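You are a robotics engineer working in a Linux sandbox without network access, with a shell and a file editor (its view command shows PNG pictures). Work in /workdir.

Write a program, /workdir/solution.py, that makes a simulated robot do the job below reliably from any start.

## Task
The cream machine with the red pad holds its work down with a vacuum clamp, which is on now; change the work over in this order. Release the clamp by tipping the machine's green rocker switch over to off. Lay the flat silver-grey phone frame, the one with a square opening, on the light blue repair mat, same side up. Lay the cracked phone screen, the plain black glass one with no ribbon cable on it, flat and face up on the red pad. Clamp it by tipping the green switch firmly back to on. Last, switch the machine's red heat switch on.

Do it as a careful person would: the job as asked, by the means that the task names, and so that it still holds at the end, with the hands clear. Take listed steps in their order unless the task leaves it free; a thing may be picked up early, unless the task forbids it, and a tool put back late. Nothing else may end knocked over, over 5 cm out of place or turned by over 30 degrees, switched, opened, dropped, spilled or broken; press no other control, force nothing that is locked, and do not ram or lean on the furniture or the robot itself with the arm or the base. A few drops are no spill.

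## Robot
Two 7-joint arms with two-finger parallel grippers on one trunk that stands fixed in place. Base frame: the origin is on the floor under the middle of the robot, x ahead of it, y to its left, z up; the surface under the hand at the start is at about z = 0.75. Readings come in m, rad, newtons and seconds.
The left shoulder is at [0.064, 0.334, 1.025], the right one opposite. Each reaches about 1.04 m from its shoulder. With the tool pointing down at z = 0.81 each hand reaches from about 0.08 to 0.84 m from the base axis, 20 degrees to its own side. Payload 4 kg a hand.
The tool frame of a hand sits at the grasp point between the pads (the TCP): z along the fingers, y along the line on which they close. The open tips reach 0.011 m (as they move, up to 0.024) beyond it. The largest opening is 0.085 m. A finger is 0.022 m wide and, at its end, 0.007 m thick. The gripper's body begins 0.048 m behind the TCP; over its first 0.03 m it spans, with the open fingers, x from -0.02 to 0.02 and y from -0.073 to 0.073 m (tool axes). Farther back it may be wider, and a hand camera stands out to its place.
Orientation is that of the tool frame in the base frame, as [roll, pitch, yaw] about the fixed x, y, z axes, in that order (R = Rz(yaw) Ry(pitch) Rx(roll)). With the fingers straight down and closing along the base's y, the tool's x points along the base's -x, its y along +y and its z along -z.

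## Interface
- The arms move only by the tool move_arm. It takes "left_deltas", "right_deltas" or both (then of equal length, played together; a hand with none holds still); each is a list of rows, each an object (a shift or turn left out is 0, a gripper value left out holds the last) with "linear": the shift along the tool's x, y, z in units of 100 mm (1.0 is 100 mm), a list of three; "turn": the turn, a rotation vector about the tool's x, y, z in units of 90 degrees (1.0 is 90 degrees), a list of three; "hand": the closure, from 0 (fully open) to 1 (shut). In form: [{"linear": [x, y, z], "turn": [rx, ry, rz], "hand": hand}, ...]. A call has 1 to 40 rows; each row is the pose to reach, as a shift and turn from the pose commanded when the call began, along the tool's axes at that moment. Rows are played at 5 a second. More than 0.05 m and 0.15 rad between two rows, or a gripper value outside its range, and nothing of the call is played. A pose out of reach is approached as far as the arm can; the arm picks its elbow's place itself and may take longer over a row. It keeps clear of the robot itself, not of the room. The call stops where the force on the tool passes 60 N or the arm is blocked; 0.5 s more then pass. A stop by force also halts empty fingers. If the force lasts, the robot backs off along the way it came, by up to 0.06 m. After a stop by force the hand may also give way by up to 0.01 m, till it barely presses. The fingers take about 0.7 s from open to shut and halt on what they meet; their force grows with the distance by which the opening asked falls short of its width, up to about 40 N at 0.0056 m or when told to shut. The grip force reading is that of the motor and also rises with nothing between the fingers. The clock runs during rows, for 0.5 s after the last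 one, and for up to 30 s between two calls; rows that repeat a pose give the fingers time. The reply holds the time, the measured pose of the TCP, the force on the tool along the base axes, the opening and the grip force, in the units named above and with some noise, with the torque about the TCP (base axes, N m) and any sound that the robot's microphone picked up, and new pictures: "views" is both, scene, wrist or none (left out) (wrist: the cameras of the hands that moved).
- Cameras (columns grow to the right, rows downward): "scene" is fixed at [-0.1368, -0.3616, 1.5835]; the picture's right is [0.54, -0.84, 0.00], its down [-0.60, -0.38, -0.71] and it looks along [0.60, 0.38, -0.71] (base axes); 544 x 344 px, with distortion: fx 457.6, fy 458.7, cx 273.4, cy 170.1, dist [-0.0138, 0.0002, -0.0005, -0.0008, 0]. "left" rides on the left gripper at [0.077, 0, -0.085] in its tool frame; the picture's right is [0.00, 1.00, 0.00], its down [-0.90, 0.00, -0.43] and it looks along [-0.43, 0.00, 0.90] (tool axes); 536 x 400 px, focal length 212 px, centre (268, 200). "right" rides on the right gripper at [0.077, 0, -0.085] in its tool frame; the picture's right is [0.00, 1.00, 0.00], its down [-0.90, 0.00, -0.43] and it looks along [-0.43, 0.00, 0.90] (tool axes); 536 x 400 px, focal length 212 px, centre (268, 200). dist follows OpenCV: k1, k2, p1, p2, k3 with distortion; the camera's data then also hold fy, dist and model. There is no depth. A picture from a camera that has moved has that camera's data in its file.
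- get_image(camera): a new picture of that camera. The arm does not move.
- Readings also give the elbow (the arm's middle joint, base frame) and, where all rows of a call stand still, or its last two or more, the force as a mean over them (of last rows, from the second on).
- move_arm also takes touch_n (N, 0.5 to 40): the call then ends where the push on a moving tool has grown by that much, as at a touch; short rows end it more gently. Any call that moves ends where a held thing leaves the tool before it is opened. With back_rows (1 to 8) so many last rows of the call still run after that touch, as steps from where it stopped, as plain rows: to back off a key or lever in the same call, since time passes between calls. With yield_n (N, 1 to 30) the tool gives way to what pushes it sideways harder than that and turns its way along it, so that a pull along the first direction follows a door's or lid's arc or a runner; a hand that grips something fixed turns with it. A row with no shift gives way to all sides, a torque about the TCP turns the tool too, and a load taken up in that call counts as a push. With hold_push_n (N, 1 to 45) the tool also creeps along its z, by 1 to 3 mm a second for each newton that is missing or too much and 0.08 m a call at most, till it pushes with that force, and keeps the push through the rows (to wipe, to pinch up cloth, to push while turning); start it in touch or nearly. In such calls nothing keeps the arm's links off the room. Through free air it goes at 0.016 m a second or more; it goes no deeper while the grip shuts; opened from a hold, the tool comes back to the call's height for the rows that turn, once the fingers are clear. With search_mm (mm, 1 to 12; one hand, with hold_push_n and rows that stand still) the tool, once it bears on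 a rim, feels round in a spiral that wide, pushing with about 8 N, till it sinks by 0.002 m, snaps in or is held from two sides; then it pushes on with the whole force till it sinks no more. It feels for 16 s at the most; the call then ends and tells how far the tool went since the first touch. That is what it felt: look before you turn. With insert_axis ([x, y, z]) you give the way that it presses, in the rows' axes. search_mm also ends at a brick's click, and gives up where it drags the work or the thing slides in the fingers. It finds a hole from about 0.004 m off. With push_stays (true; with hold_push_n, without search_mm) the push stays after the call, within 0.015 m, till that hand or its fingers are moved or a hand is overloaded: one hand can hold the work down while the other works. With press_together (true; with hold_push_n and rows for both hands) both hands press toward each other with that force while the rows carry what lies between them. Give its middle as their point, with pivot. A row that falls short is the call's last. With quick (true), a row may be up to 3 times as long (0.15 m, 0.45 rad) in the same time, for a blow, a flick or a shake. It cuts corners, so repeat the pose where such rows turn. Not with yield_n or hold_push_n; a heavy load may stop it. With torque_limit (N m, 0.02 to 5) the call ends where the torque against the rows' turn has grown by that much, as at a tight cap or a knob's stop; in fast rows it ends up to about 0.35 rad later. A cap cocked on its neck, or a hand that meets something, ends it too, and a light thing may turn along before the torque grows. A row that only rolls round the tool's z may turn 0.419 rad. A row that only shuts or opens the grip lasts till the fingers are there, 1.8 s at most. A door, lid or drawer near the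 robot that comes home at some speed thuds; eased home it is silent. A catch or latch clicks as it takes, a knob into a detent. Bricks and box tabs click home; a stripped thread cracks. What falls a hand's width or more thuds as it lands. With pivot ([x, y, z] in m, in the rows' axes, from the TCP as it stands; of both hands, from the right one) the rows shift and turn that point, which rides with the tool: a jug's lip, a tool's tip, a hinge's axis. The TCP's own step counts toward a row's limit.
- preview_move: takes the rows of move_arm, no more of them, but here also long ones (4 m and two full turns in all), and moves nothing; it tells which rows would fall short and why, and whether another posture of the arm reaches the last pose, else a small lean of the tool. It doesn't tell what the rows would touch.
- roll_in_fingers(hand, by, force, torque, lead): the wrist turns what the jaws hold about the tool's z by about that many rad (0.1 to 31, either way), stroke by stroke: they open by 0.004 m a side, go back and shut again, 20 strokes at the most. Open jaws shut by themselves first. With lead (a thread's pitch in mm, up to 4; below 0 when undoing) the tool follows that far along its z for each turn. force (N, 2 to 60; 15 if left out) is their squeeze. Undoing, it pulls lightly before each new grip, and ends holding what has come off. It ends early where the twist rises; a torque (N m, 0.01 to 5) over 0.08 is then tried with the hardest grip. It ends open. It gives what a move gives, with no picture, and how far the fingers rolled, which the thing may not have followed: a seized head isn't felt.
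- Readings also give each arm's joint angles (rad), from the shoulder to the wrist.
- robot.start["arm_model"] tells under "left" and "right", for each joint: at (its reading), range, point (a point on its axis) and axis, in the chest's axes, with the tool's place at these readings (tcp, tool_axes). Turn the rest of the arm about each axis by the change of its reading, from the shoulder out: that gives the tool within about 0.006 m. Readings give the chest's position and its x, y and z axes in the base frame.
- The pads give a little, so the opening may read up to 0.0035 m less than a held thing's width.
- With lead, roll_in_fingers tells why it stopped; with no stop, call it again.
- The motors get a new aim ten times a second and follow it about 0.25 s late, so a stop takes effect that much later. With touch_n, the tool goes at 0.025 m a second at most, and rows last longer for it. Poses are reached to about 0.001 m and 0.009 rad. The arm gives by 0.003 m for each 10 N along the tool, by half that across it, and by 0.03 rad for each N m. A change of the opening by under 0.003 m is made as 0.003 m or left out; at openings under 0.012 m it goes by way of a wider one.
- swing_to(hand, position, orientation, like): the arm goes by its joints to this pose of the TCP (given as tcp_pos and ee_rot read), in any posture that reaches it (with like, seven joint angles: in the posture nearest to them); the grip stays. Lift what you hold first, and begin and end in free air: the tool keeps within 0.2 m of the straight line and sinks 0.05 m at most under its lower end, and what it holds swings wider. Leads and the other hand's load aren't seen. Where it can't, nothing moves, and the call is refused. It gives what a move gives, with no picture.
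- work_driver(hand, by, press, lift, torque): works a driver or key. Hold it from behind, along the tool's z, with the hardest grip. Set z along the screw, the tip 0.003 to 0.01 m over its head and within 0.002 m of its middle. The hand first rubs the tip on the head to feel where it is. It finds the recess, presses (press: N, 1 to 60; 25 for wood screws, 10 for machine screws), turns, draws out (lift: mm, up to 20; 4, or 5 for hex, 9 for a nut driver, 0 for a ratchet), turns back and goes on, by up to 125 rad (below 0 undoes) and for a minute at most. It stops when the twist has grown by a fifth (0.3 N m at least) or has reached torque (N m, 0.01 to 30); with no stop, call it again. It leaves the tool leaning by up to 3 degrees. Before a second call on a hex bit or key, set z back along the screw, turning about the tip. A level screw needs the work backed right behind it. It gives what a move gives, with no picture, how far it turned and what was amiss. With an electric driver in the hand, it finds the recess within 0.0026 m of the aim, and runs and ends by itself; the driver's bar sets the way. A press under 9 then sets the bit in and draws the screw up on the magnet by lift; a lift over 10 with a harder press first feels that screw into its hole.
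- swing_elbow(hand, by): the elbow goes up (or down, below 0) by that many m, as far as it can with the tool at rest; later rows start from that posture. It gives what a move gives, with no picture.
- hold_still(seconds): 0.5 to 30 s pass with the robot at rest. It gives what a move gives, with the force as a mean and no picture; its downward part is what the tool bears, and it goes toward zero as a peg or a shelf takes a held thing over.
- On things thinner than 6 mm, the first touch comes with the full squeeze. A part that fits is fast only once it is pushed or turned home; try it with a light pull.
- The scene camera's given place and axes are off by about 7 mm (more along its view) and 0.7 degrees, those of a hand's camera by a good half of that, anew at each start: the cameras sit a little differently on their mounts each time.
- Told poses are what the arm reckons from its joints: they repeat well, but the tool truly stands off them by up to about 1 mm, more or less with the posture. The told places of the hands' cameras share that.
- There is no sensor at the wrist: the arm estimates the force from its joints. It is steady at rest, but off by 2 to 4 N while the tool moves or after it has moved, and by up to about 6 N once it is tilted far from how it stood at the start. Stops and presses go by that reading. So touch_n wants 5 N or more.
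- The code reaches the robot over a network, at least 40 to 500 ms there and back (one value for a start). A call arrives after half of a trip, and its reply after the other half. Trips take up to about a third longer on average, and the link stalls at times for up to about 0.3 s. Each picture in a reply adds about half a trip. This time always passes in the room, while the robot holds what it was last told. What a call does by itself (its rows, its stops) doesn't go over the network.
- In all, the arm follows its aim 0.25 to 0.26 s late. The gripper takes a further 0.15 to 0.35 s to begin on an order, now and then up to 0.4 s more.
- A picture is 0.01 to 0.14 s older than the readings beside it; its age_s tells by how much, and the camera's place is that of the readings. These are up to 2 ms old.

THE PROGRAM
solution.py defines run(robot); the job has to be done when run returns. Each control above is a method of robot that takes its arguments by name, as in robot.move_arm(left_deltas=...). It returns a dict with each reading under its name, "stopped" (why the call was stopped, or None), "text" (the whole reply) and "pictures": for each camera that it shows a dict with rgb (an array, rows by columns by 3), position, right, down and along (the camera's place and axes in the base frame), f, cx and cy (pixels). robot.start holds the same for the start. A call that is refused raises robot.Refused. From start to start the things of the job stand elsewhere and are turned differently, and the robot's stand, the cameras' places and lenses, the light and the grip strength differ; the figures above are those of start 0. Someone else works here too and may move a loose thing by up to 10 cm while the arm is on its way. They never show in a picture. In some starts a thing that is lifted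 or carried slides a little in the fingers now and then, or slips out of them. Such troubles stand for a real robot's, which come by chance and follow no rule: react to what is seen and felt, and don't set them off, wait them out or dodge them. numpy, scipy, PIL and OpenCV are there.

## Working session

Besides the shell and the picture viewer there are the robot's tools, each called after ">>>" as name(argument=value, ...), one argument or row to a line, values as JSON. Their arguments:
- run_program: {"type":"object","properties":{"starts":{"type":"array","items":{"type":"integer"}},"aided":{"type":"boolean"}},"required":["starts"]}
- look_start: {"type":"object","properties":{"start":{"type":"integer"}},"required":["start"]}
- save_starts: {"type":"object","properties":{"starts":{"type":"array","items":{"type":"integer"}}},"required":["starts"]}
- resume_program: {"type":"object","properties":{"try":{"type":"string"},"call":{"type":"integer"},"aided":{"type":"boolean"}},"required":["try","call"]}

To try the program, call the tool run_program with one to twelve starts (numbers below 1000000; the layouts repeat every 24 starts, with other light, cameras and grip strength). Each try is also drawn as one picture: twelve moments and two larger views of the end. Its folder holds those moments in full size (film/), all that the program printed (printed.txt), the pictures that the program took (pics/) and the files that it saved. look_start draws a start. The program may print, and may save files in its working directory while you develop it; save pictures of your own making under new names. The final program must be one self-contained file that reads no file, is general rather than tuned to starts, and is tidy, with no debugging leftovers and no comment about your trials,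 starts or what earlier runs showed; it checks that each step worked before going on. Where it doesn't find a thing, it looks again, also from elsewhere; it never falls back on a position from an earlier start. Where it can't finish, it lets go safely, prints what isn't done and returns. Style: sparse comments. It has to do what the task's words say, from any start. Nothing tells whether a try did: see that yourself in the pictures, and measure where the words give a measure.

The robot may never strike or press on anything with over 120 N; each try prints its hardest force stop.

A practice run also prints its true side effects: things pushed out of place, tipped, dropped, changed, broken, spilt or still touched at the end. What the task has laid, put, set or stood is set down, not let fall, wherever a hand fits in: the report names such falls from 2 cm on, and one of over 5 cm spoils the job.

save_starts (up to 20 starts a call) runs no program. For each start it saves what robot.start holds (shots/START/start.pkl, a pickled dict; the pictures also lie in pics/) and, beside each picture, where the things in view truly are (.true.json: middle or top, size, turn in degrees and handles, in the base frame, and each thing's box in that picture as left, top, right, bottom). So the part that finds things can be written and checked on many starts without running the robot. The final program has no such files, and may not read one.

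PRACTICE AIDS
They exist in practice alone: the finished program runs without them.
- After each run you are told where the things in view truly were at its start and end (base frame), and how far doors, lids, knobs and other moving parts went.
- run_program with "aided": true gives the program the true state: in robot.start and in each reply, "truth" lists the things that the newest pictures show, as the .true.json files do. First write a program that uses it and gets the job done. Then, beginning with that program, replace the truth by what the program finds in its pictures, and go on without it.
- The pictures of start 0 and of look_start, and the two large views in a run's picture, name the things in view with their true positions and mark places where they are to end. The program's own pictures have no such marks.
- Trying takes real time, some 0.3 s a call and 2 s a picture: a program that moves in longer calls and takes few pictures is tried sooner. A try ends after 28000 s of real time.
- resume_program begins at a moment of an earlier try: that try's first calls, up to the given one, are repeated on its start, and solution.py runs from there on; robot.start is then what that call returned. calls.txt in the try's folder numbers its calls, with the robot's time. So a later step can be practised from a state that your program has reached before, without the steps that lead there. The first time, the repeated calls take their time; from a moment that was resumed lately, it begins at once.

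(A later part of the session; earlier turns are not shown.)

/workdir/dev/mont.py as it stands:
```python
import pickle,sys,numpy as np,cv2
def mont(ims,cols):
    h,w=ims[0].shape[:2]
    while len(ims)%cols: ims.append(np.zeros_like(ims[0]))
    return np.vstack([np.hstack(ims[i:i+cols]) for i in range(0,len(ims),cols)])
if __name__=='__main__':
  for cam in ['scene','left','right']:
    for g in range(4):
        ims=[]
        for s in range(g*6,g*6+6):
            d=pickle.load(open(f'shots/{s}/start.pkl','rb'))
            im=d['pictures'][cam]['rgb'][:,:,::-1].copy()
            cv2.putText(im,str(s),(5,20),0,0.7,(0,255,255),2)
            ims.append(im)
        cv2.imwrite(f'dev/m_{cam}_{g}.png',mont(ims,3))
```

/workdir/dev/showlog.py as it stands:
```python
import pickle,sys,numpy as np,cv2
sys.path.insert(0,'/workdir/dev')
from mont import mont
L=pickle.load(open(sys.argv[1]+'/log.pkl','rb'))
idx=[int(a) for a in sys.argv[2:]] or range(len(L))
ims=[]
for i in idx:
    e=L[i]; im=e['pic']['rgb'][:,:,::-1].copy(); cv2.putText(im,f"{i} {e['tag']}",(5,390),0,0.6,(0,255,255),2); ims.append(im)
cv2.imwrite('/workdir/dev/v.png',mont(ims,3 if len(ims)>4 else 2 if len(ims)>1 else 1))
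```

View /workdir/start0/pics/000_scene.png

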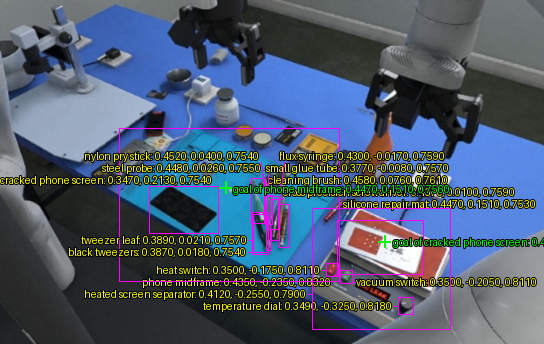

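>>> run_program(
  starts=[16,8,9,10],
  aided=true,
)

```text
start 16: the program ran to its end; ended at 230 s after 133 calls; force stops 0; side effects: none; picture: runs/021_start16/film.png
truly, at the start (base frame, m): vacuum switch middle [0.35, -0.205, 0.811], turned to 9.0 degrees (shut -9.0, open 9.0); phone midframe middle [0.479, -0.292, 0.832], turned 90.0 degrees; silicone repair mat middle [0.447, 0.152, 0.753], turned -90.0 degrees; cracked phone screen middle [0.347, 0.213, 0.754], turned -93.0 degrees; separator pad top [0.45, -0.255, 0.83], turned -90.0 degrees; heat switch middle [0.35, -0.175, 0.811], turned to -9.0 degrees (shut -9.0, open 9.0); temperature dial middle [0.349, -0.325, 0.818], turned to 0.0 degrees (shut 0.0, open 270.0); heated screen separator middle [0.412, -0.255, 0.79], turned -90.0 degrees; curing box lid middle [0.454, -0.55, 0.804], turned to -0.0 degrees (shut 0.0, open 105.0); uv curing box middle [0.426, -0.55, 0.773], turned -90.0 degrees; cleaning brush middle [0.458, 0.076, 0.761], turned 45.0 degrees; flux syringe middle [0.43, -0.017, 0.759], turned 26.0 degrees; cross precision screwdriver middle [0.437, 0.01, 0.759], turned 26.0 degrees; flux brush middle [0.452, 0.006, 0.756], turned 26.0 degrees; steel probe middle [0.448, 0.026, 0.755], turned 18.0 degrees; nylon pry stick middle [0.452, 0.04, 0.754], turned 26.0 degrees
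truly, at the end (base frame, m): vacuum switch middle [0.35, -0.205, 0.811], turned to 9.0 degrees (shut -9.0, open 9.0); phone midframe middle [0.34, 0.105, 0.754], turned 90.0 degrees; silicone repair mat middle [0.447, 0.152, 0.753], turned -90.0 degrees; cracked phone screen middle [0.451, -0.255, 0.831], turned -90.0 degrees; separator pad top [0.45, -0.255, 0.83], turned -90.0 degrees; heat switch middle [0.35, -0.175, 0.811], turned to 9.0 degrees (shut -9.0, open 9.0); temperature dial middle [0.349, -0.325, 0.818], turned to 0.0 degrees (shut 0.0, open 270.0); heated screen separator middle [0.413, -0.255, 0.79], turned -90.0 degrees; curing box lid middle [0.454, -0.55, 0.804], turned to -0.0 degrees (shut 0.0, open 105.0); heated screen separator cord middle [0.611, -0.245, 0.76]; uv curing box middle [0.426, -0.55, 0.773], turned -90.0 degrees; flat precision screwdriver middle [0.555, -0.122, 0.755], turned 3.0 degrees; star precision screwdriver middle [0.55, -0.095, 0.755], turned -6.0 degrees; curing start button middle [0.366, -0.63, 0.798], slid to -0.0 (shut 0.0, open 0.003); flux syringe middle [0.43, -0.017, 0.759], turned 26.0 degrees; small glue tube middle [0.377, -0.008, 0.757], turned -142.0 degrees
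truly, parts that move: vacuum switch turns from -9 (shut) to 9 (open) degrees: 9 at the start, -9 to 9 on the way, 9 at the end; heat switch turns from -9 (shut) to 9 (open) degrees: -9 at the start, -9 to 9 on the way, 9 at the end; temperature dial turns from 0 (shut) to 270 (open) degrees: 0 at the start, 0 to 0 on the way, 0 at the end; curing box lid turns from 0 (shut) to 105 (open) degrees: -0 at the start, -0 to -0 on the way, -0 at the end; curing start button slides from 0 (shut) to 3 (open) mm: -0 at the start, -0 to -0 on the way, -0 at the end; tweezer leaf turns from 0 (shut) to 3 (open) degrees: -0 at the start, -0 to -0 on the way, -0 at the end; glass cleaner spray trigger turns from 0 (shut) to 20 (open) degrees: -0 at the start, -0 to -0 on the way, -0 at the end
Done: the frame is on the mat, the screen is clamped on the pad and the heat is on.

start 8: the program ran to its end; ended at 226 s after 141 calls; force stops 0; side effects: none; picture: runs/021_start8/film.png
truly, at the start (base frame, m): vacuum switch middle [0.35, -0.205, 0.811], turned to 9.0 degrees (shut -9.0, open 9.0); phone midframe middle [0.446, -0.249, 0.832], turned 83.0 degrees; silicone repair mat middle [0.447, 0.151, 0.753], turned -90.0 degrees; cracked phone screen middle [0.347, 0.213, 0.754], turned -93.0 degrees; separator pad top [0.45, -0.255, 0.83], turned -90.0 degrees; heat switch middle [0.35, -0.175, 0.811], turned to -9.0 degrees (shut -9.0, open 9.0); temperature dial middle [0.349, -0.325, 0.818], turned to 0.0 degrees (shut 0.0, open 270.0); heated screen separator middle [0.412, -0.255, 0.79], turned -90.0 degrees; curing box lid middle [0.454, -0.55, 0.804], turned to -0.0 degrees (shut 0.0, open 105.0); heated screen separator cord middle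 [0.611, -0.245, 0.76]; glass cleaner spray trigger middle [0.74, -0.125, 0.93], turned to -0.0 degrees (shut 0.0, open 20.0); flat precision screwdriver middle [0.555, -0.122, 0.755], turned 3.0 degrees; flux syringe middle [0.43, -0.017, 0.759], turned 26.0 degrees; cross precision screwdriver middle [0.437, 0.01, 0.759], turned 26.0 degrees; cleaning brush middle [0.458, 0.076, 0.761], turned 45.0 degrees; flux brush middle [0.452, 0.006, 0.756], turned 26.0 degrees
truly, at the end (base frame, m): vacuum switch middle [0.35, -0.205, 0.811], turned to 9.0 degrees (shut -9.0, open 9.0); phone midframe middle [0.338, 0.102, 0.754], turned 90.0 degrees; silicone repair mat middle [0.447, 0.151, 0.753], turned -90.0 degrees; cracked phone screen middle [0.451, -0.256, 0.831], turned -91.0 degrees; separator pad top [0.45, -0.255, 0.83], turned -90.0 degrees; heat switch middle [0.35, -0.175, 0.811], turned to 9.0 degrees (shut -9.0, open 9.0); temperature dial middle [0.349, -0.325, 0.818], turned to 0.0 degrees (shut 0.0, open 270.0); heated screen separator middle [0.412, -0.255, 0.79], turned -90.0 degrees; curing box lid middle [0.454, -0.55, 0.804], turned to -0.0 degrees (shut 0.0, open 105.0); uv curing box middle [0.426, -0.55, 0.773], turned -90.0 degrees; heated screen separator cord middle [0.611, -0.245, 0.76]; flat precision screwdriver middle [0.555, -0.122, 0.755], turned 3.0 degrees; star precision screwdriver middle [0.55, -0.095, 0.755], turned -6.0 degrees; curing start button middle [0.366, -0.63, 0.798], slid to -0.0 (shut 0.0, open 0.003); flux syringe middle [0.43, -0.017, 0.759], turned 26.0 degrees; small glue tube middle [0.377, -0.008, 0.757], turned -142.0 degrees
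truly, parts that move: vacuum switch turns from -9 (shut) to 9 (open) degrees: 9 at the start, -9 to 9 on the way, 9 at the end; heat switch turns from -9 (shut) to 9 (open) degrees: -9 at the start, -9 to 9 on the way, 9 at the end; temperature dial turns from 0 (shut) to 270 (open) degrees: 0 at the start, 0 to 0 on the way, 0 at the end; curing box lid turns from 0 (shut) to 105 (open) degrees: -0 at the start, -0 to -0 on the way, -0 at the end; glass cleaner spray trigger turns from 0 (shut) to 20 (open) degrees: -0 at the start, -0 to -0 on the way, -0 at the end; tweezer leaf turns from 0 (shut) to 3 (open) degrees: -0 at the start, -0 to -0 on the way, -0 at the end; curing start button slides from 0 (shut) to 3 (open) mm: -0 at the start, -0 to -0 on the way, -0 at the end
Done: the frame is on the mat, the screen is clamped on the pad and the heat is on.

start 9: the program ran to its end; ended at 251 s after 133 calls; force stops 0; side effects: none; picture: runs/021_start9/film.png
truly, at the start (base frame, m): vacuum switch middle [0.35, -0.205, 0.811], turned to 9.0 degrees (shut -9.0, open 9.0); phone midframe middle [0.454, -0.294, 0.832], turned -78.0 degrees; silicone repair mat middle [0.447, 0.151, 0.753], turned -90.0 degrees; cracked phone screen middle [0.347, 0.213, 0.754], turned -93.0 degrees; separator pad top [0.45, -0.255, 0.83], turned -90.0 degrees; heat switch middle [0.35, -0.175, 0.811], turned to -9.0 degrees (shut -9.0, open 9.0); temperature dial middle [0.349, -0.325, 0.818], turned to 0.0 degrees (shut 0.0, open 270.0); heated screen separator middle [0.412, -0.255, 0.79], turned -90.0 degrees; curing box lid middle [0.454, -0.55, 0.804], turned to -0.0 degrees (shut 0.0, open 105.0); glass cleaner spray trigger middle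 [0.74, -0.125, 0.93], turned to -0.0 degrees (shut 0.0, open 20.0); cleaning brush middle [0.458, 0.076, 0.761], turned 45.0 degrees; cross precision screwdriver middle [0.437, 0.01, 0.759], turned 26.0 degrees; flux syringe middle [0.43, -0.017, 0.759], turned 26.0 degrees; flux brush middle [0.452, 0.006, 0.756], turned 26.0 degrees; steel probe middle [0.448, 0.026, 0.755], turned 18.0 degrees; nylon pry stick middle [0.452, 0.04, 0.754], turned 26.0 degrees
truly, at the end (base frame, m): vacuum switch middle [0.35, -0.205, 0.811], turned to 9.0 degrees (shut -9.0, open 9.0); phone midframe middle [0.372, 0.103, 0.754], turned -119.0 degrees; silicone repair mat middle [0.447, 0.151, 0.753], turned -90.0 degrees; cracked phone screen middle [0.451, -0.254, 0.831], turned -90.0 degrees; separator pad top [0.45, -0.255, 0.83], turned -90.0 degrees; heat switch middle [0.35, -0.175, 0.811], turned to 9.0 degrees (shut -9.0, open 9.0); temperature dial middle [0.349, -0.325, 0.818], turned to 0.0 degrees (shut 0.0, open 270.0); heated screen separator middle [0.412, -0.255, 0.79], turned -90.0 degrees; curing box lid middle [0.454, -0.55, 0.804], turned to -0.0 degrees (shut 0.0, open 105.0); heated screen separator cord middle [0.611, -0.245, 0.76]; uv curing box middle [0.426, -0.55, 0.773], turned -90.0 degrees; flat precision screwdriver middle [0.555, -0.122, 0.755], turned 3.0 degrees; star precision screwdriver middle [0.55, -0.095, 0.755], turned -6.0 degrees; curing start button middle [0.366, -0.63, 0.798], slid to -0.0 (shut 0.0, open 0.003); flux syringe middle [0.43, -0.017, 0.759], turned 26.0 degrees; small glue tube middle [0.377, -0.008, 0.757], turned -142.0 degrees
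truly, parts that move: vacuum switch turns from -9 (shut) to 9 (open) degrees: 9 at the start, -9 to 9 on the way, 9 at the end; heat switch turns from -9 (shut) to 9 (open) degrees: -9 at the start, -9 to 9 on the way, 9 at the end; temperature dial turns from 0 (shut) to 270 (open) degrees: 0 at the start, 0 to 0 on the way, 0 at the end; curing box lid turns from 0 (shut) to 105 (open) degrees: -0 at the start, -0 to -0 on the way, -0 at the end; glass cleaner spray trigger turns from 0 (shut) to 20 (open) degrees: -0 at the start, -0 to -0 on the way, -0 at the end; curing start button slides from 0 (shut) to 3 (open) mm: -0 at the start, -0 to -0 on the way, -0 at the end; tweezer leaf turns from 0 (shut) to 3 (open) degrees: -0 at the start, -0 to -0 on the way, -0 at the end
Done: the frame is on the mat, the screen is clamped on the pad and the heat is on.

start 10: the program ran to its end; ended at 246 s after 145 calls; force stops 0; side effects: none; picture: runs/021_start10/film.png
truly, at the start (base frame, m): vacuum switch middle [0.35, -0.155, 0.811], turned to 9.0 degrees (shut -9.0, open 9.0); phone midframe middle [0.431, -0.175, 0.832], turned 84.0 degrees; silicone repair mat middle [0.447, 0.201, 0.753], turned -90.0 degrees; cracked phone screen middle [0.347, 0.263, 0.754], turned -93.0 degrees; separator pad top [0.45, -0.205, 0.83], turned -90.0 degrees; heat switch middle [0.35, -0.125, 0.811], turned to -9.0 degrees (shut -9.0, open 9.0); cleaning brush middle [0.458, 0.126, 0.761], turned 45.0 degrees; temperature dial middle [0.349, -0.275, 0.818], turned to 0.0 degrees (shut 0.0, open 270.0); nylon pry stick middle [0.452, 0.09, 0.754], turned 26.0 degrees; steel probe middle [0.448, 0.076, 0.755], turned 18.0 degrees; tweezer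 leaf middle [0.389, 0.071, 0.757], turned to -0.0 degrees (shut 0.0, open 3.0); cross precision screwdriver middle [0.437, 0.06, 0.759], turned 26.0 degrees; black tweezers middle [0.387, 0.068, 0.754], turned -132.0 degrees; flux brush middle [0.452, 0.056, 0.756], turned 26.0 degrees; phone circuit board middle [0.526, 0.126, 0.754], turned -92.0 degrees; flux syringe middle [0.43, 0.033, 0.759], turned 26.0 degrees
truly, at the end (base frame, m): vacuum switch middle [0.35, -0.155, 0.811], turned to 9.0 degrees (shut -9.0, open 9.0); phone midframe middle [0.372, 0.153, 0.754], turned 62.0 degrees; silicone repair mat middle [0.447, 0.201, 0.753], turned -90.0 degrees; cracked phone screen middle [0.451, -0.206, 0.831], turned -90.0 degrees; separator pad top [0.45, -0.205, 0.83], turned -90.0 degrees; heat switch middle [0.35, -0.125, 0.811], turned to 9.0 degrees (shut -9.0, open 9.0); temperature dial middle [0.349, -0.275, 0.818], turned to 0.0 degrees (shut 0.0, open 270.0); heated screen separator middle [0.412, -0.205, 0.79], turned -90.0 degrees; curing box lid middle [0.454, -0.5, 0.804], turned to -0.0 degrees (shut 0.0, open 105.0); heated screen separator cord middle [0.611, -0.195, 0.76]; uv curing box middle [0.426, -0.5, 0.773], turned -90.0 degrees; flat precision screwdriver middle [0.555, -0.072, 0.755], turned 3.0 degrees; star precision screwdriver middle [0.55, -0.045, 0.755], turned -6.0 degrees; curing start button middle [0.366, -0.58, 0.798], slid to -0.0 (shut 0.0, open 0.003); flux syringe middle [0.43, 0.033, 0.759], turned 26.0 degrees; small glue tube middle [0.377, 0.042, 0.757], turned -142.0 degrees
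truly, parts that move: vacuum switch turns from -9 (shut) to 9 (open) degrees: 9 at the start, -9 to 9 on the way, 9 at the end; heat switch turns from -9 (shut) to 9 (open) degrees: -9 at the start, -9 to 9 on the way, 9 at the end; temperature dial turns from 0 (shut) to 270 (open) degrees: 0 at the start, 0 to 0 on the way, 0 at the end; tweezer leaf turns from 0 (shut) to 3 (open) degrees: -0 at the start, -0 to -0 on the way, -0 at the end; microscope head slides from 0 (shut) to 30 (open) mm: 30 at the start, 30 to 30 on the way, 30 at the end; curing box lid turns from 0 (shut) to 105 (open) degrees: -0 at the start, -0 to -0 on the way, -0 at the end; curing start button slides from 0 (shut) to 3 (open) mm: -0 at the start, -0 to -0 on the way, -0 at the end; glass cleaner spray trigger turns from 0 (shut) to 20 (open) degrees: -0 at the start, -0 to -0 on the way, -0 at the end
Done: the frame is on the mat, the screen is clamped on the pad and the heat is on.
```

```bash
cd /workdir && cat runs/021_start16/out.txt | cut -c1-200; echo; grep -v "stop\|display" runs/021_start8/out.txt | cut -c1-170
```

```text
  17.0 swing [-0.463, 0.126, -0.237, 1.719, -0.41, 1.424, 1.878]
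  37.4 calib (array([-2.632, -4.798,  5.686]), array([ 4.066, -3.387, -3.445]))
  40.3 located #7 machine [ 0.452 -0.255  0.83 ] y0.4 t0.0 TRUE [0.45, -0.255, 0.83] -90.0 None
  40.3 display 0.223 
  50.8   stop 13 the force [ 0.335 -0.206  0.839] [0.6, -0.5, 2.2] w 0.0
  57.6 located #8 machine [ 0.452 -0.255  0.83 ] y0.2 t0.0 TRUE [0.45, -0.255, 0.83] -90.0 None
  57.6 display 0.000 
  72.7 located #14 repair mat [0.448 0.155 0.753] y-179.8 t0.0 TRUE [0.447, 0.152, 0.753] -90.0 0
  77.0 spots 0.004 0 0
  77.0 spots 0.004 3363 0.03294800442827434
  81.8 located #17 cracked screen [0.348 0.215 0.753] y-93.0 t0.6 TRUE [0.347, 0.213, 0.754] -93.0 0
  81.8 grip [-0.003  0.     0.017] y0.0 t154.5 goal [0.345 0.274 0.755] y-90.0 t0.0
  88.5   refit #19 [0.1 0.1 0. ] [0.  0.  0.1] True [0.348 0.215 0.755] TRUE [0.347, 0.213, 0.754] -93.0 0
  92.9   stop 10 the force [0.349 0.218 0.769] [0.0, 0.0, 2.1] w 0.0853
  92.9 lower -2.6
  96.0 pick True 0.0724 35.7 [0.855, 0.857, -0.192, 1.649, -0.307, 0.279, 0.843]
  97.4   refit #20 [-0.6  0.9 -2.7] [ 0.  0. -0.] True [0.349 0.215 0.777] TRUE [0.348, 0.214, 0.776] -93.0 0
  99.0   refit #21 [-0.1  0.7 -2.1] [-0.  -0.5 -0. ] True [0.346 0.274 0.78 ] TRUE [0.346, 0.272, 0.779] -90.0 1
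 100.7   refit #22 [-0.4  0.6 -2.1] [-0.  -0.6 -0.2] True [0.346 0.275 0.765] TRUE [0.346, 0.273, 0.764] -90.0 0
 104.4   stop 15 the force [0.345 0.278 0.774] [0.2, 0.0, 1.7] w 0.0724
 104.4 lower 2.9
 104.4 carry True 0.0724
 108.7 located #23 cracked screen [0.346 0.275 0.753] y-90.2 t1.1 TRUE [0.345, 0.273, 0.755] -90.0 0
 113.5 located #24 repair mat [0.447 0.155 0.753] y0.0 t0.0 TRUE [0.446, 0.152, 0.753] -90.0 0
 117.9 spots 0.004 23 0.006965977690528994
 125.8 located #28 phone frame [ 0.48  -0.291  0.83 ] y-270.4 t1.3 TRUE [0.479, -0.292, 0.832] 90.0 0
 125.8 grip [ 0.003 -0.     0.016] y-180.0 t154.5 goal [0.341 0.106 0.755] y-270.0 t0.0
 131.7   refit #30 [-0.5 -0.4  0. ] [0.  0.  0.2] True [ 0.481 -0.291  0.833] TRUE [0.479, -0.292, 0.832] 90.0 0
 136.2   stop 11 the force [ 0.481 -0.288  0.845] [-1.1, 0.1, 1.0] w 0.0853
 136.2 lower -3.2
 139.4 pick True 0.0741 36.4 [-0.349, 0.602, -0.195, 1.869, -0.449, 0.815, 2.08]
 140.8   refit #31 [ 0.7 -0.1 -1.6] [ 0.   0.2 -0.3] True [ 0.481 -0.291  0.856] TRUE [0.48, -0.292, 0.856] 89.0 0
 145.0   refit #32 [ 0.5 -0.2 -1.6] [-0.1 -0.2 -0.4] True [0.342 0.107 0.858] TRUE [0.341, 0.105, 0.858] 90.0 1
 147.7   refit #33 [ 1.  -1.2 -4.3] [-0.1 -0.  -0.2] True [0.343 0.108 0.764] TRUE [0.341, 0.106, 0.766] 90.0 1
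 151.3   stop 14 the force [0.341 0.11  0.772] [-0.2, -0.9, 0.3] w 0.0741
 151.3 lower 1.1
 151.3 carry True 0.0741
 155.7 located #34 phone frame [0.342 0.107 0.752] y-270.3 t0.4 TRUE [0.34, 0.105, 0.754] 90.0 0
 159.4 located #35 cracked screen [0.346 0.275 0.753] y-90.3 t1.3 TRUE [0.345, 0.273, 0.755] -90.0 0
 159.4 grip [-0.003  0.     0.017] y0.0 t154.5 goal [ 0.452 -0.255  0.832] y-89.8 t0.0
 165.6   refit #37 [-0.3 -0.4  0. ] [ 0.   0.  -0.1] True [0.345 0.275 0.755] TRUE [0.345, 0.273, 0.755] -90.0 0
 170.1   stop 11 the force [0.346 0.278 0.769] [0.5, -0.5, 0.5] w 0.0853
 170.1 lower -2.5
 173.3 pick True 0.0724 35.7 [0.976, 0.927, -0.096, 1.452, -0.387, 0.401, 0.874]
 175.3   refit #38 [-0.4  0.7 -3.7] [-0.  -0.1  0.1] True [0.347 0.275 0.849] TRUE [0.346, 0.273, 0.85] -90.0 1
 180.2   refit #39 [-0.2  0.2 -2.5] [ 0.   0.9 -0.1] True [ 0.452 -0.254  0.854] TRUE [0.45, -0.255, 0.855] -90.0 1
 181.6   refit #40 [-0.4  0.4 -1.9] [-0.1  0.2  0.1] True [ 0.452 -0.254  0.841] TRUE [0.451, -0.255, 0.841] -90.0 1
 184.9   stop 13 the force [ 0.452 -0.251  0.851] [-0.2, -0.5, 1.9] w 0.0724
 184.9 lower 2.2
 184.9 carry True 0.0724
 189.0 located #41 cracked screen [ 0.453 -0.254  0.83 ] y-270.0 t1.7 TRUE [0.451, -0.255, 0.831] -90.0 0
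 193.4 located #42 machine [ 0.451 -0.255  0.83 ] y0.4 t0.0 TRUE [0.45, -0.255, 0.83] -90.0 None
 193.4 display 0.000 
 204.2   stop 13 the force [ 0.367 -0.205  0.839] [0.2, -1.0, 2.2] w 0.0
 210.8 located #43 machine [ 0.452 -0.255  0.83 ] y0.2 t0.0 TRUE [0.45, -0.255, 0.83] -90.0 None
 210.8 display 0.260 
 212.3 located #44 machine [ 0.452 -0.255  0.83 ] y0.1 t0.0 TRUE [0.45, -0.255, 0.83] -90.0 None
 212.3 display 0.223 0.98
 222.9   stop 13 the force [ 0.368 -0.175  0.839] [0.1, -1.0, 3.7] w 0.0
 229.5 located #45 machine [ 0.451 -0.255  0.83 ] y0.1 t0.0 TRUE [0.45, -0.255, 0.83] -90.0 None
 229.5 display 0.322 0.43

   7.3 swing [-0.539, 0.129, -0.33, 1.716, -0.394, 1.415, 1.868]
  27.5 calib (array([-1.008,  3.006,  7.018]), array([ 6.155, -0.776,  0.426]))
  30.4 located #7 machine [ 0.451 -0.256  0.83 ] y-0.2 t0.0 TRUE [0.45, -0.255, 0.83] -90.0 None
  47.8 located #8 machine [ 0.451 -0.256  0.83 ] y-0.2 t0.0 TRUE [0.45, -0.255, 0.83] -90.0 None
  62.2 located #14 repair mat [0.446 0.152 0.753] y-180.2 t0.0 TRUE [0.447, 0.151, 0.753] -90.0 0
  66.4 spots 0.004 0 0
  66.4 spots 0.004 3472 0.03291649903730536
  66.4 spots 0.01 0 0
  66.4 spots 0.01 4691 0.03477191534237114
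  70.8 located #17 cracked screen [0.349 0.213 0.753] y-273.2 t0.5 TRUE [0.347, 0.213, 0.754] -93.0 0
  70.8 grip [ 0.003 -0.     0.017] y-180.0 t154.5 goal [0.381 0.271 0.755] y-281.5 t0.0
  78.7   refit #19 [-0.6  0.1  0. ] [ 0.   0.  -0.1] True [0.348 0.212 0.755] TRUE [0.347, 0.213, 0.754] -93.0 0
  83.3 lower -3.9
  85.9 pick True 0.0725 32.2 [0.824, 0.862, -0.237, 1.658, -0.213, 0.264, 0.771]
  87.3   refit #20 [ 0.3 -1.  -2.7] [-0.  -0.3  0. ] True [0.349 0.212 0.776] TRUE [0.348, 0.212, 0.777] -93.0 0
  89.0   refit #21 [ 0.6 -1.2 -2.2] [-0.   0.  -0.2] True [0.382 0.272 0.779] TRUE [0.381, 0.272, 0.779] -102.0 1
  90.4   refit #22 [ 0.5 -1.3 -2.6] [ 0.  -0.5  0. ] True [0.382 0.272 0.763] TRUE [0.381, 0.272, 0.764] -102.0 0
  93.9 lower 1.6
  93.9 carry True 0.0725
  98.1 located #23 cracked screen [0.382 0.271 0.754] y-101.6 t1.6 TRUE [0.381, 0.272, 0.755] -102.0 0
 102.5 located #24 repair mat [0.446 0.152 0.753] y-180.3 t0.0 TRUE [0.447, 0.151, 0.753] -90.0 0
 106.7 spots 0.004 26 0.006560803021363674
 112.8 located #27 phone frame [ 0.447 -0.249  0.832] y-277.4 t0.3 TRUE [0.446, -0.249, 0.832] 83.0 0
 112.8 grip [ 0.003 -0.     0.016] y-180.0 t154.5 goal [0.34  0.103 0.755] y-270.0 t0.0
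 118.8   refit #29 [-26.    2.8   0. ] [0.  0.  1.7] False [ 0.441 -0.275  0.833] TRUE [0.44, -0.279, 0.832] 85.0 0
 118.8 pick False 0.0849 0.0 [-0.34, 0.501, -0.276, 2.051, -0.532, 0.658, 1.97]
 124.8 located #31 phone frame [ 0.441 -0.279  0.831] y-275.4 t0.0 TRUE [0.44, -0.279, 0.832] 85.0 0
 124.8 grip [ 0.003 -0.     0.016] y-180.0 t154.5 goal [0.34  0.103 0.755] y-270.0 t0.0
 130.7   refit #33 [-0.7 -0.3  0. ] [0.  0.  0.2] True [ 0.441 -0.28   0.833] TRUE [0.44, -0.279, 0.832] 85.0 0
 134.9 lower -3.1
 137.5 pick True 0.0741 33.7 [-0.417, 0.534, -0.279, 2.044, -0.492, 0.679, 2.053]
 138.8   refit #34 [ 1.3 -0.9  0.1] [-0.   2.2 -0. ] True [ 0.442 -0.279  0.857] TRUE [0.441, -0.279, 0.855] 85.0 0
 142.8   refit #35 [ 1.  -0.9 -0.8] [-0.   0.6  0.3] True [0.341 0.105 0.857] TRUE [0.34, 0.105, 0.856] 90.0 0
 145.4   refit #36 [ 2.7 -2.2 -4.4] [0.1 1.1 0.2] True [0.342 0.105 0.763] TRUE [0.339, 0.104, 0.766] 90.0 0
 149.3 lower -4.1
 149.3 carry True 0.0741
 153.4 located #37 phone frame [0.339 0.102 0.753] y-269.9 t0.2 TRUE [0.338, 0.102, 0.754] 90.0 0
 156.5 located #38 cracked screen [0.382 0.272 0.754] y-281.7 t0.5 TRUE [0.381, 0.272, 0.755] -102.0 0
 156.5 grip [ 0.003 -0.     0.017] y-180.0 t154.5 goal [ 0.451 -0.256  0.832] y-270.2 t0.0
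 164.2   refit #40 [-0.   0.1  0. ] [0.  0.  0.1] True [0.382 0.272 0.755] TRUE [0.381, 0.272, 0.755] -102.0 0
 168.9 lower -3.8
 171.5 pick True 0.0725 32.5 [1.007, 0.934, -0.012, 1.428, -0.379, 0.384, 0.686]
 173.5   refit #41 [-0.8 -1.4 -1.5] [-0.  -0.5 -0.5] True [0.383 0.271 0.851] TRUE [0.381, 0.272, 0.851] -102.0 0
 178.2   refit #42 [-0.9 -1.2 -0.9] [-0.  -0.8 -0.3] True [ 0.45  -0.258  0.854] TRUE [0.448, -0.257, 0.854] -91.0 0
 179.6   refit #43 [-0.8 -1.  -0.8] [ 0.  -0.6 -0.3] True [ 0.451 -0.256  0.843] TRUE [0.45, -0.255, 0.843] -91.0 0
 183.2 lower 1.2
 183.2 carry True 0.0725
 187.1 located #44 cracked screen [ 0.452 -0.256  0.831] y-90.8 t0.8 TRUE [0.451, -0.256, 0.831] -91.0 0
 189.9 located #45 machine [ 0.451 -0.257  0.83 ] y0.2 t0.0 TRUE [0.45, -0.255, 0.83] -90.0 None
 206.9 located #46 machine [ 0.45  -0.256  0.83 ] y-0.3 t0.0 TRUE [0.45, -0.255, 0.83] -90.0 None
 208.4 located #47 machine [ 0.451 -0.256  0.83 ] y-0.2 t0.0 TRUE [0.45, -0.255, 0.83] -90.0 None
 225.5 located #48 machine [ 0.451 -0.255  0.83 ] y0.3 t0.0 TRUE [0.45, -0.255, 0.83] -90.0 None
```

View /workdir/runs/021_start8/film.png

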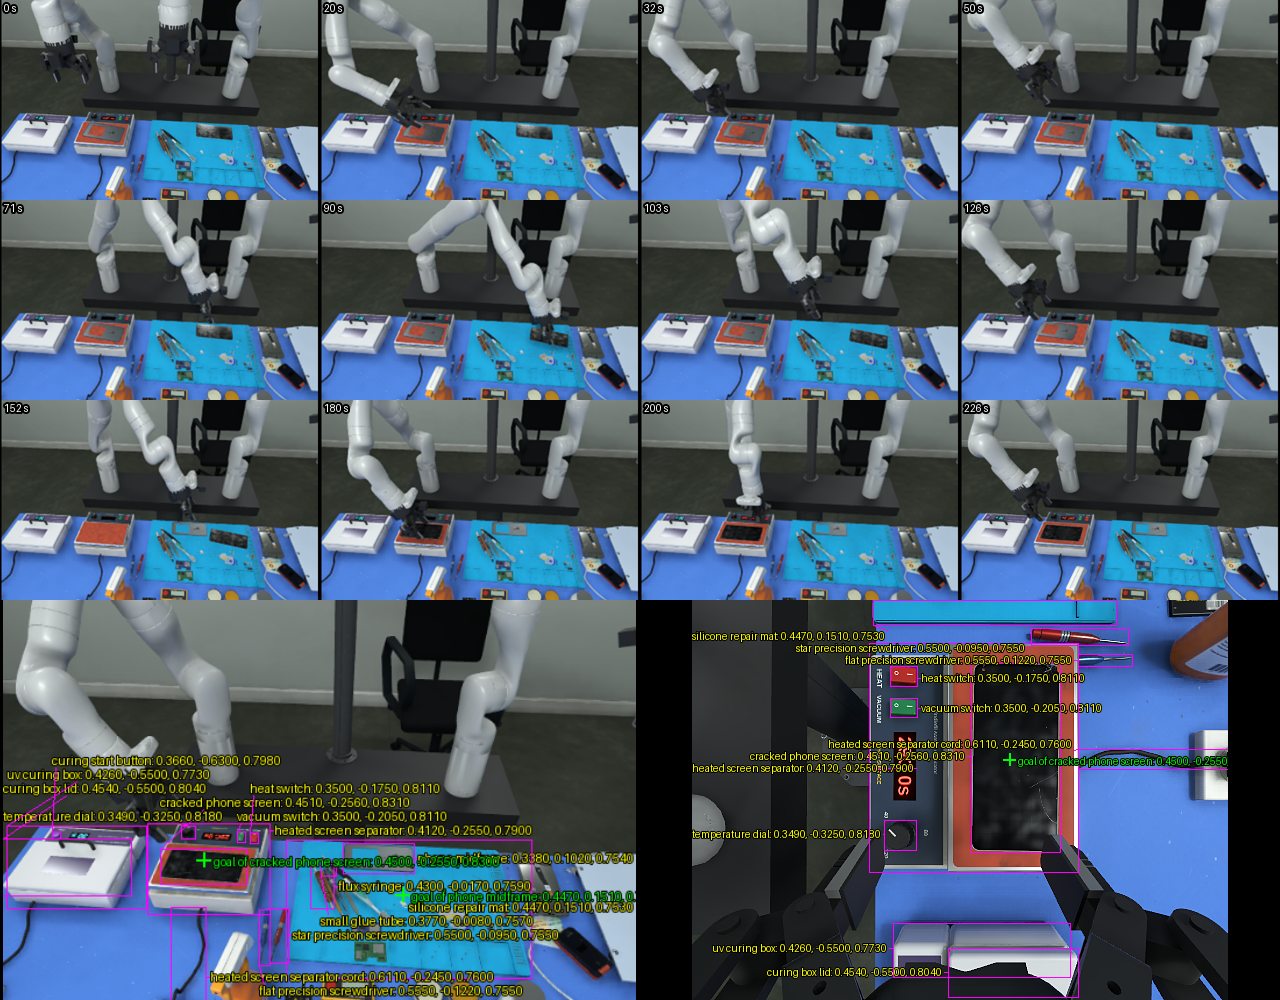

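```bash
cd /workdir && python dev/showlog.py runs/021_start8 14 16 26 37
```

```text
(no output)
```

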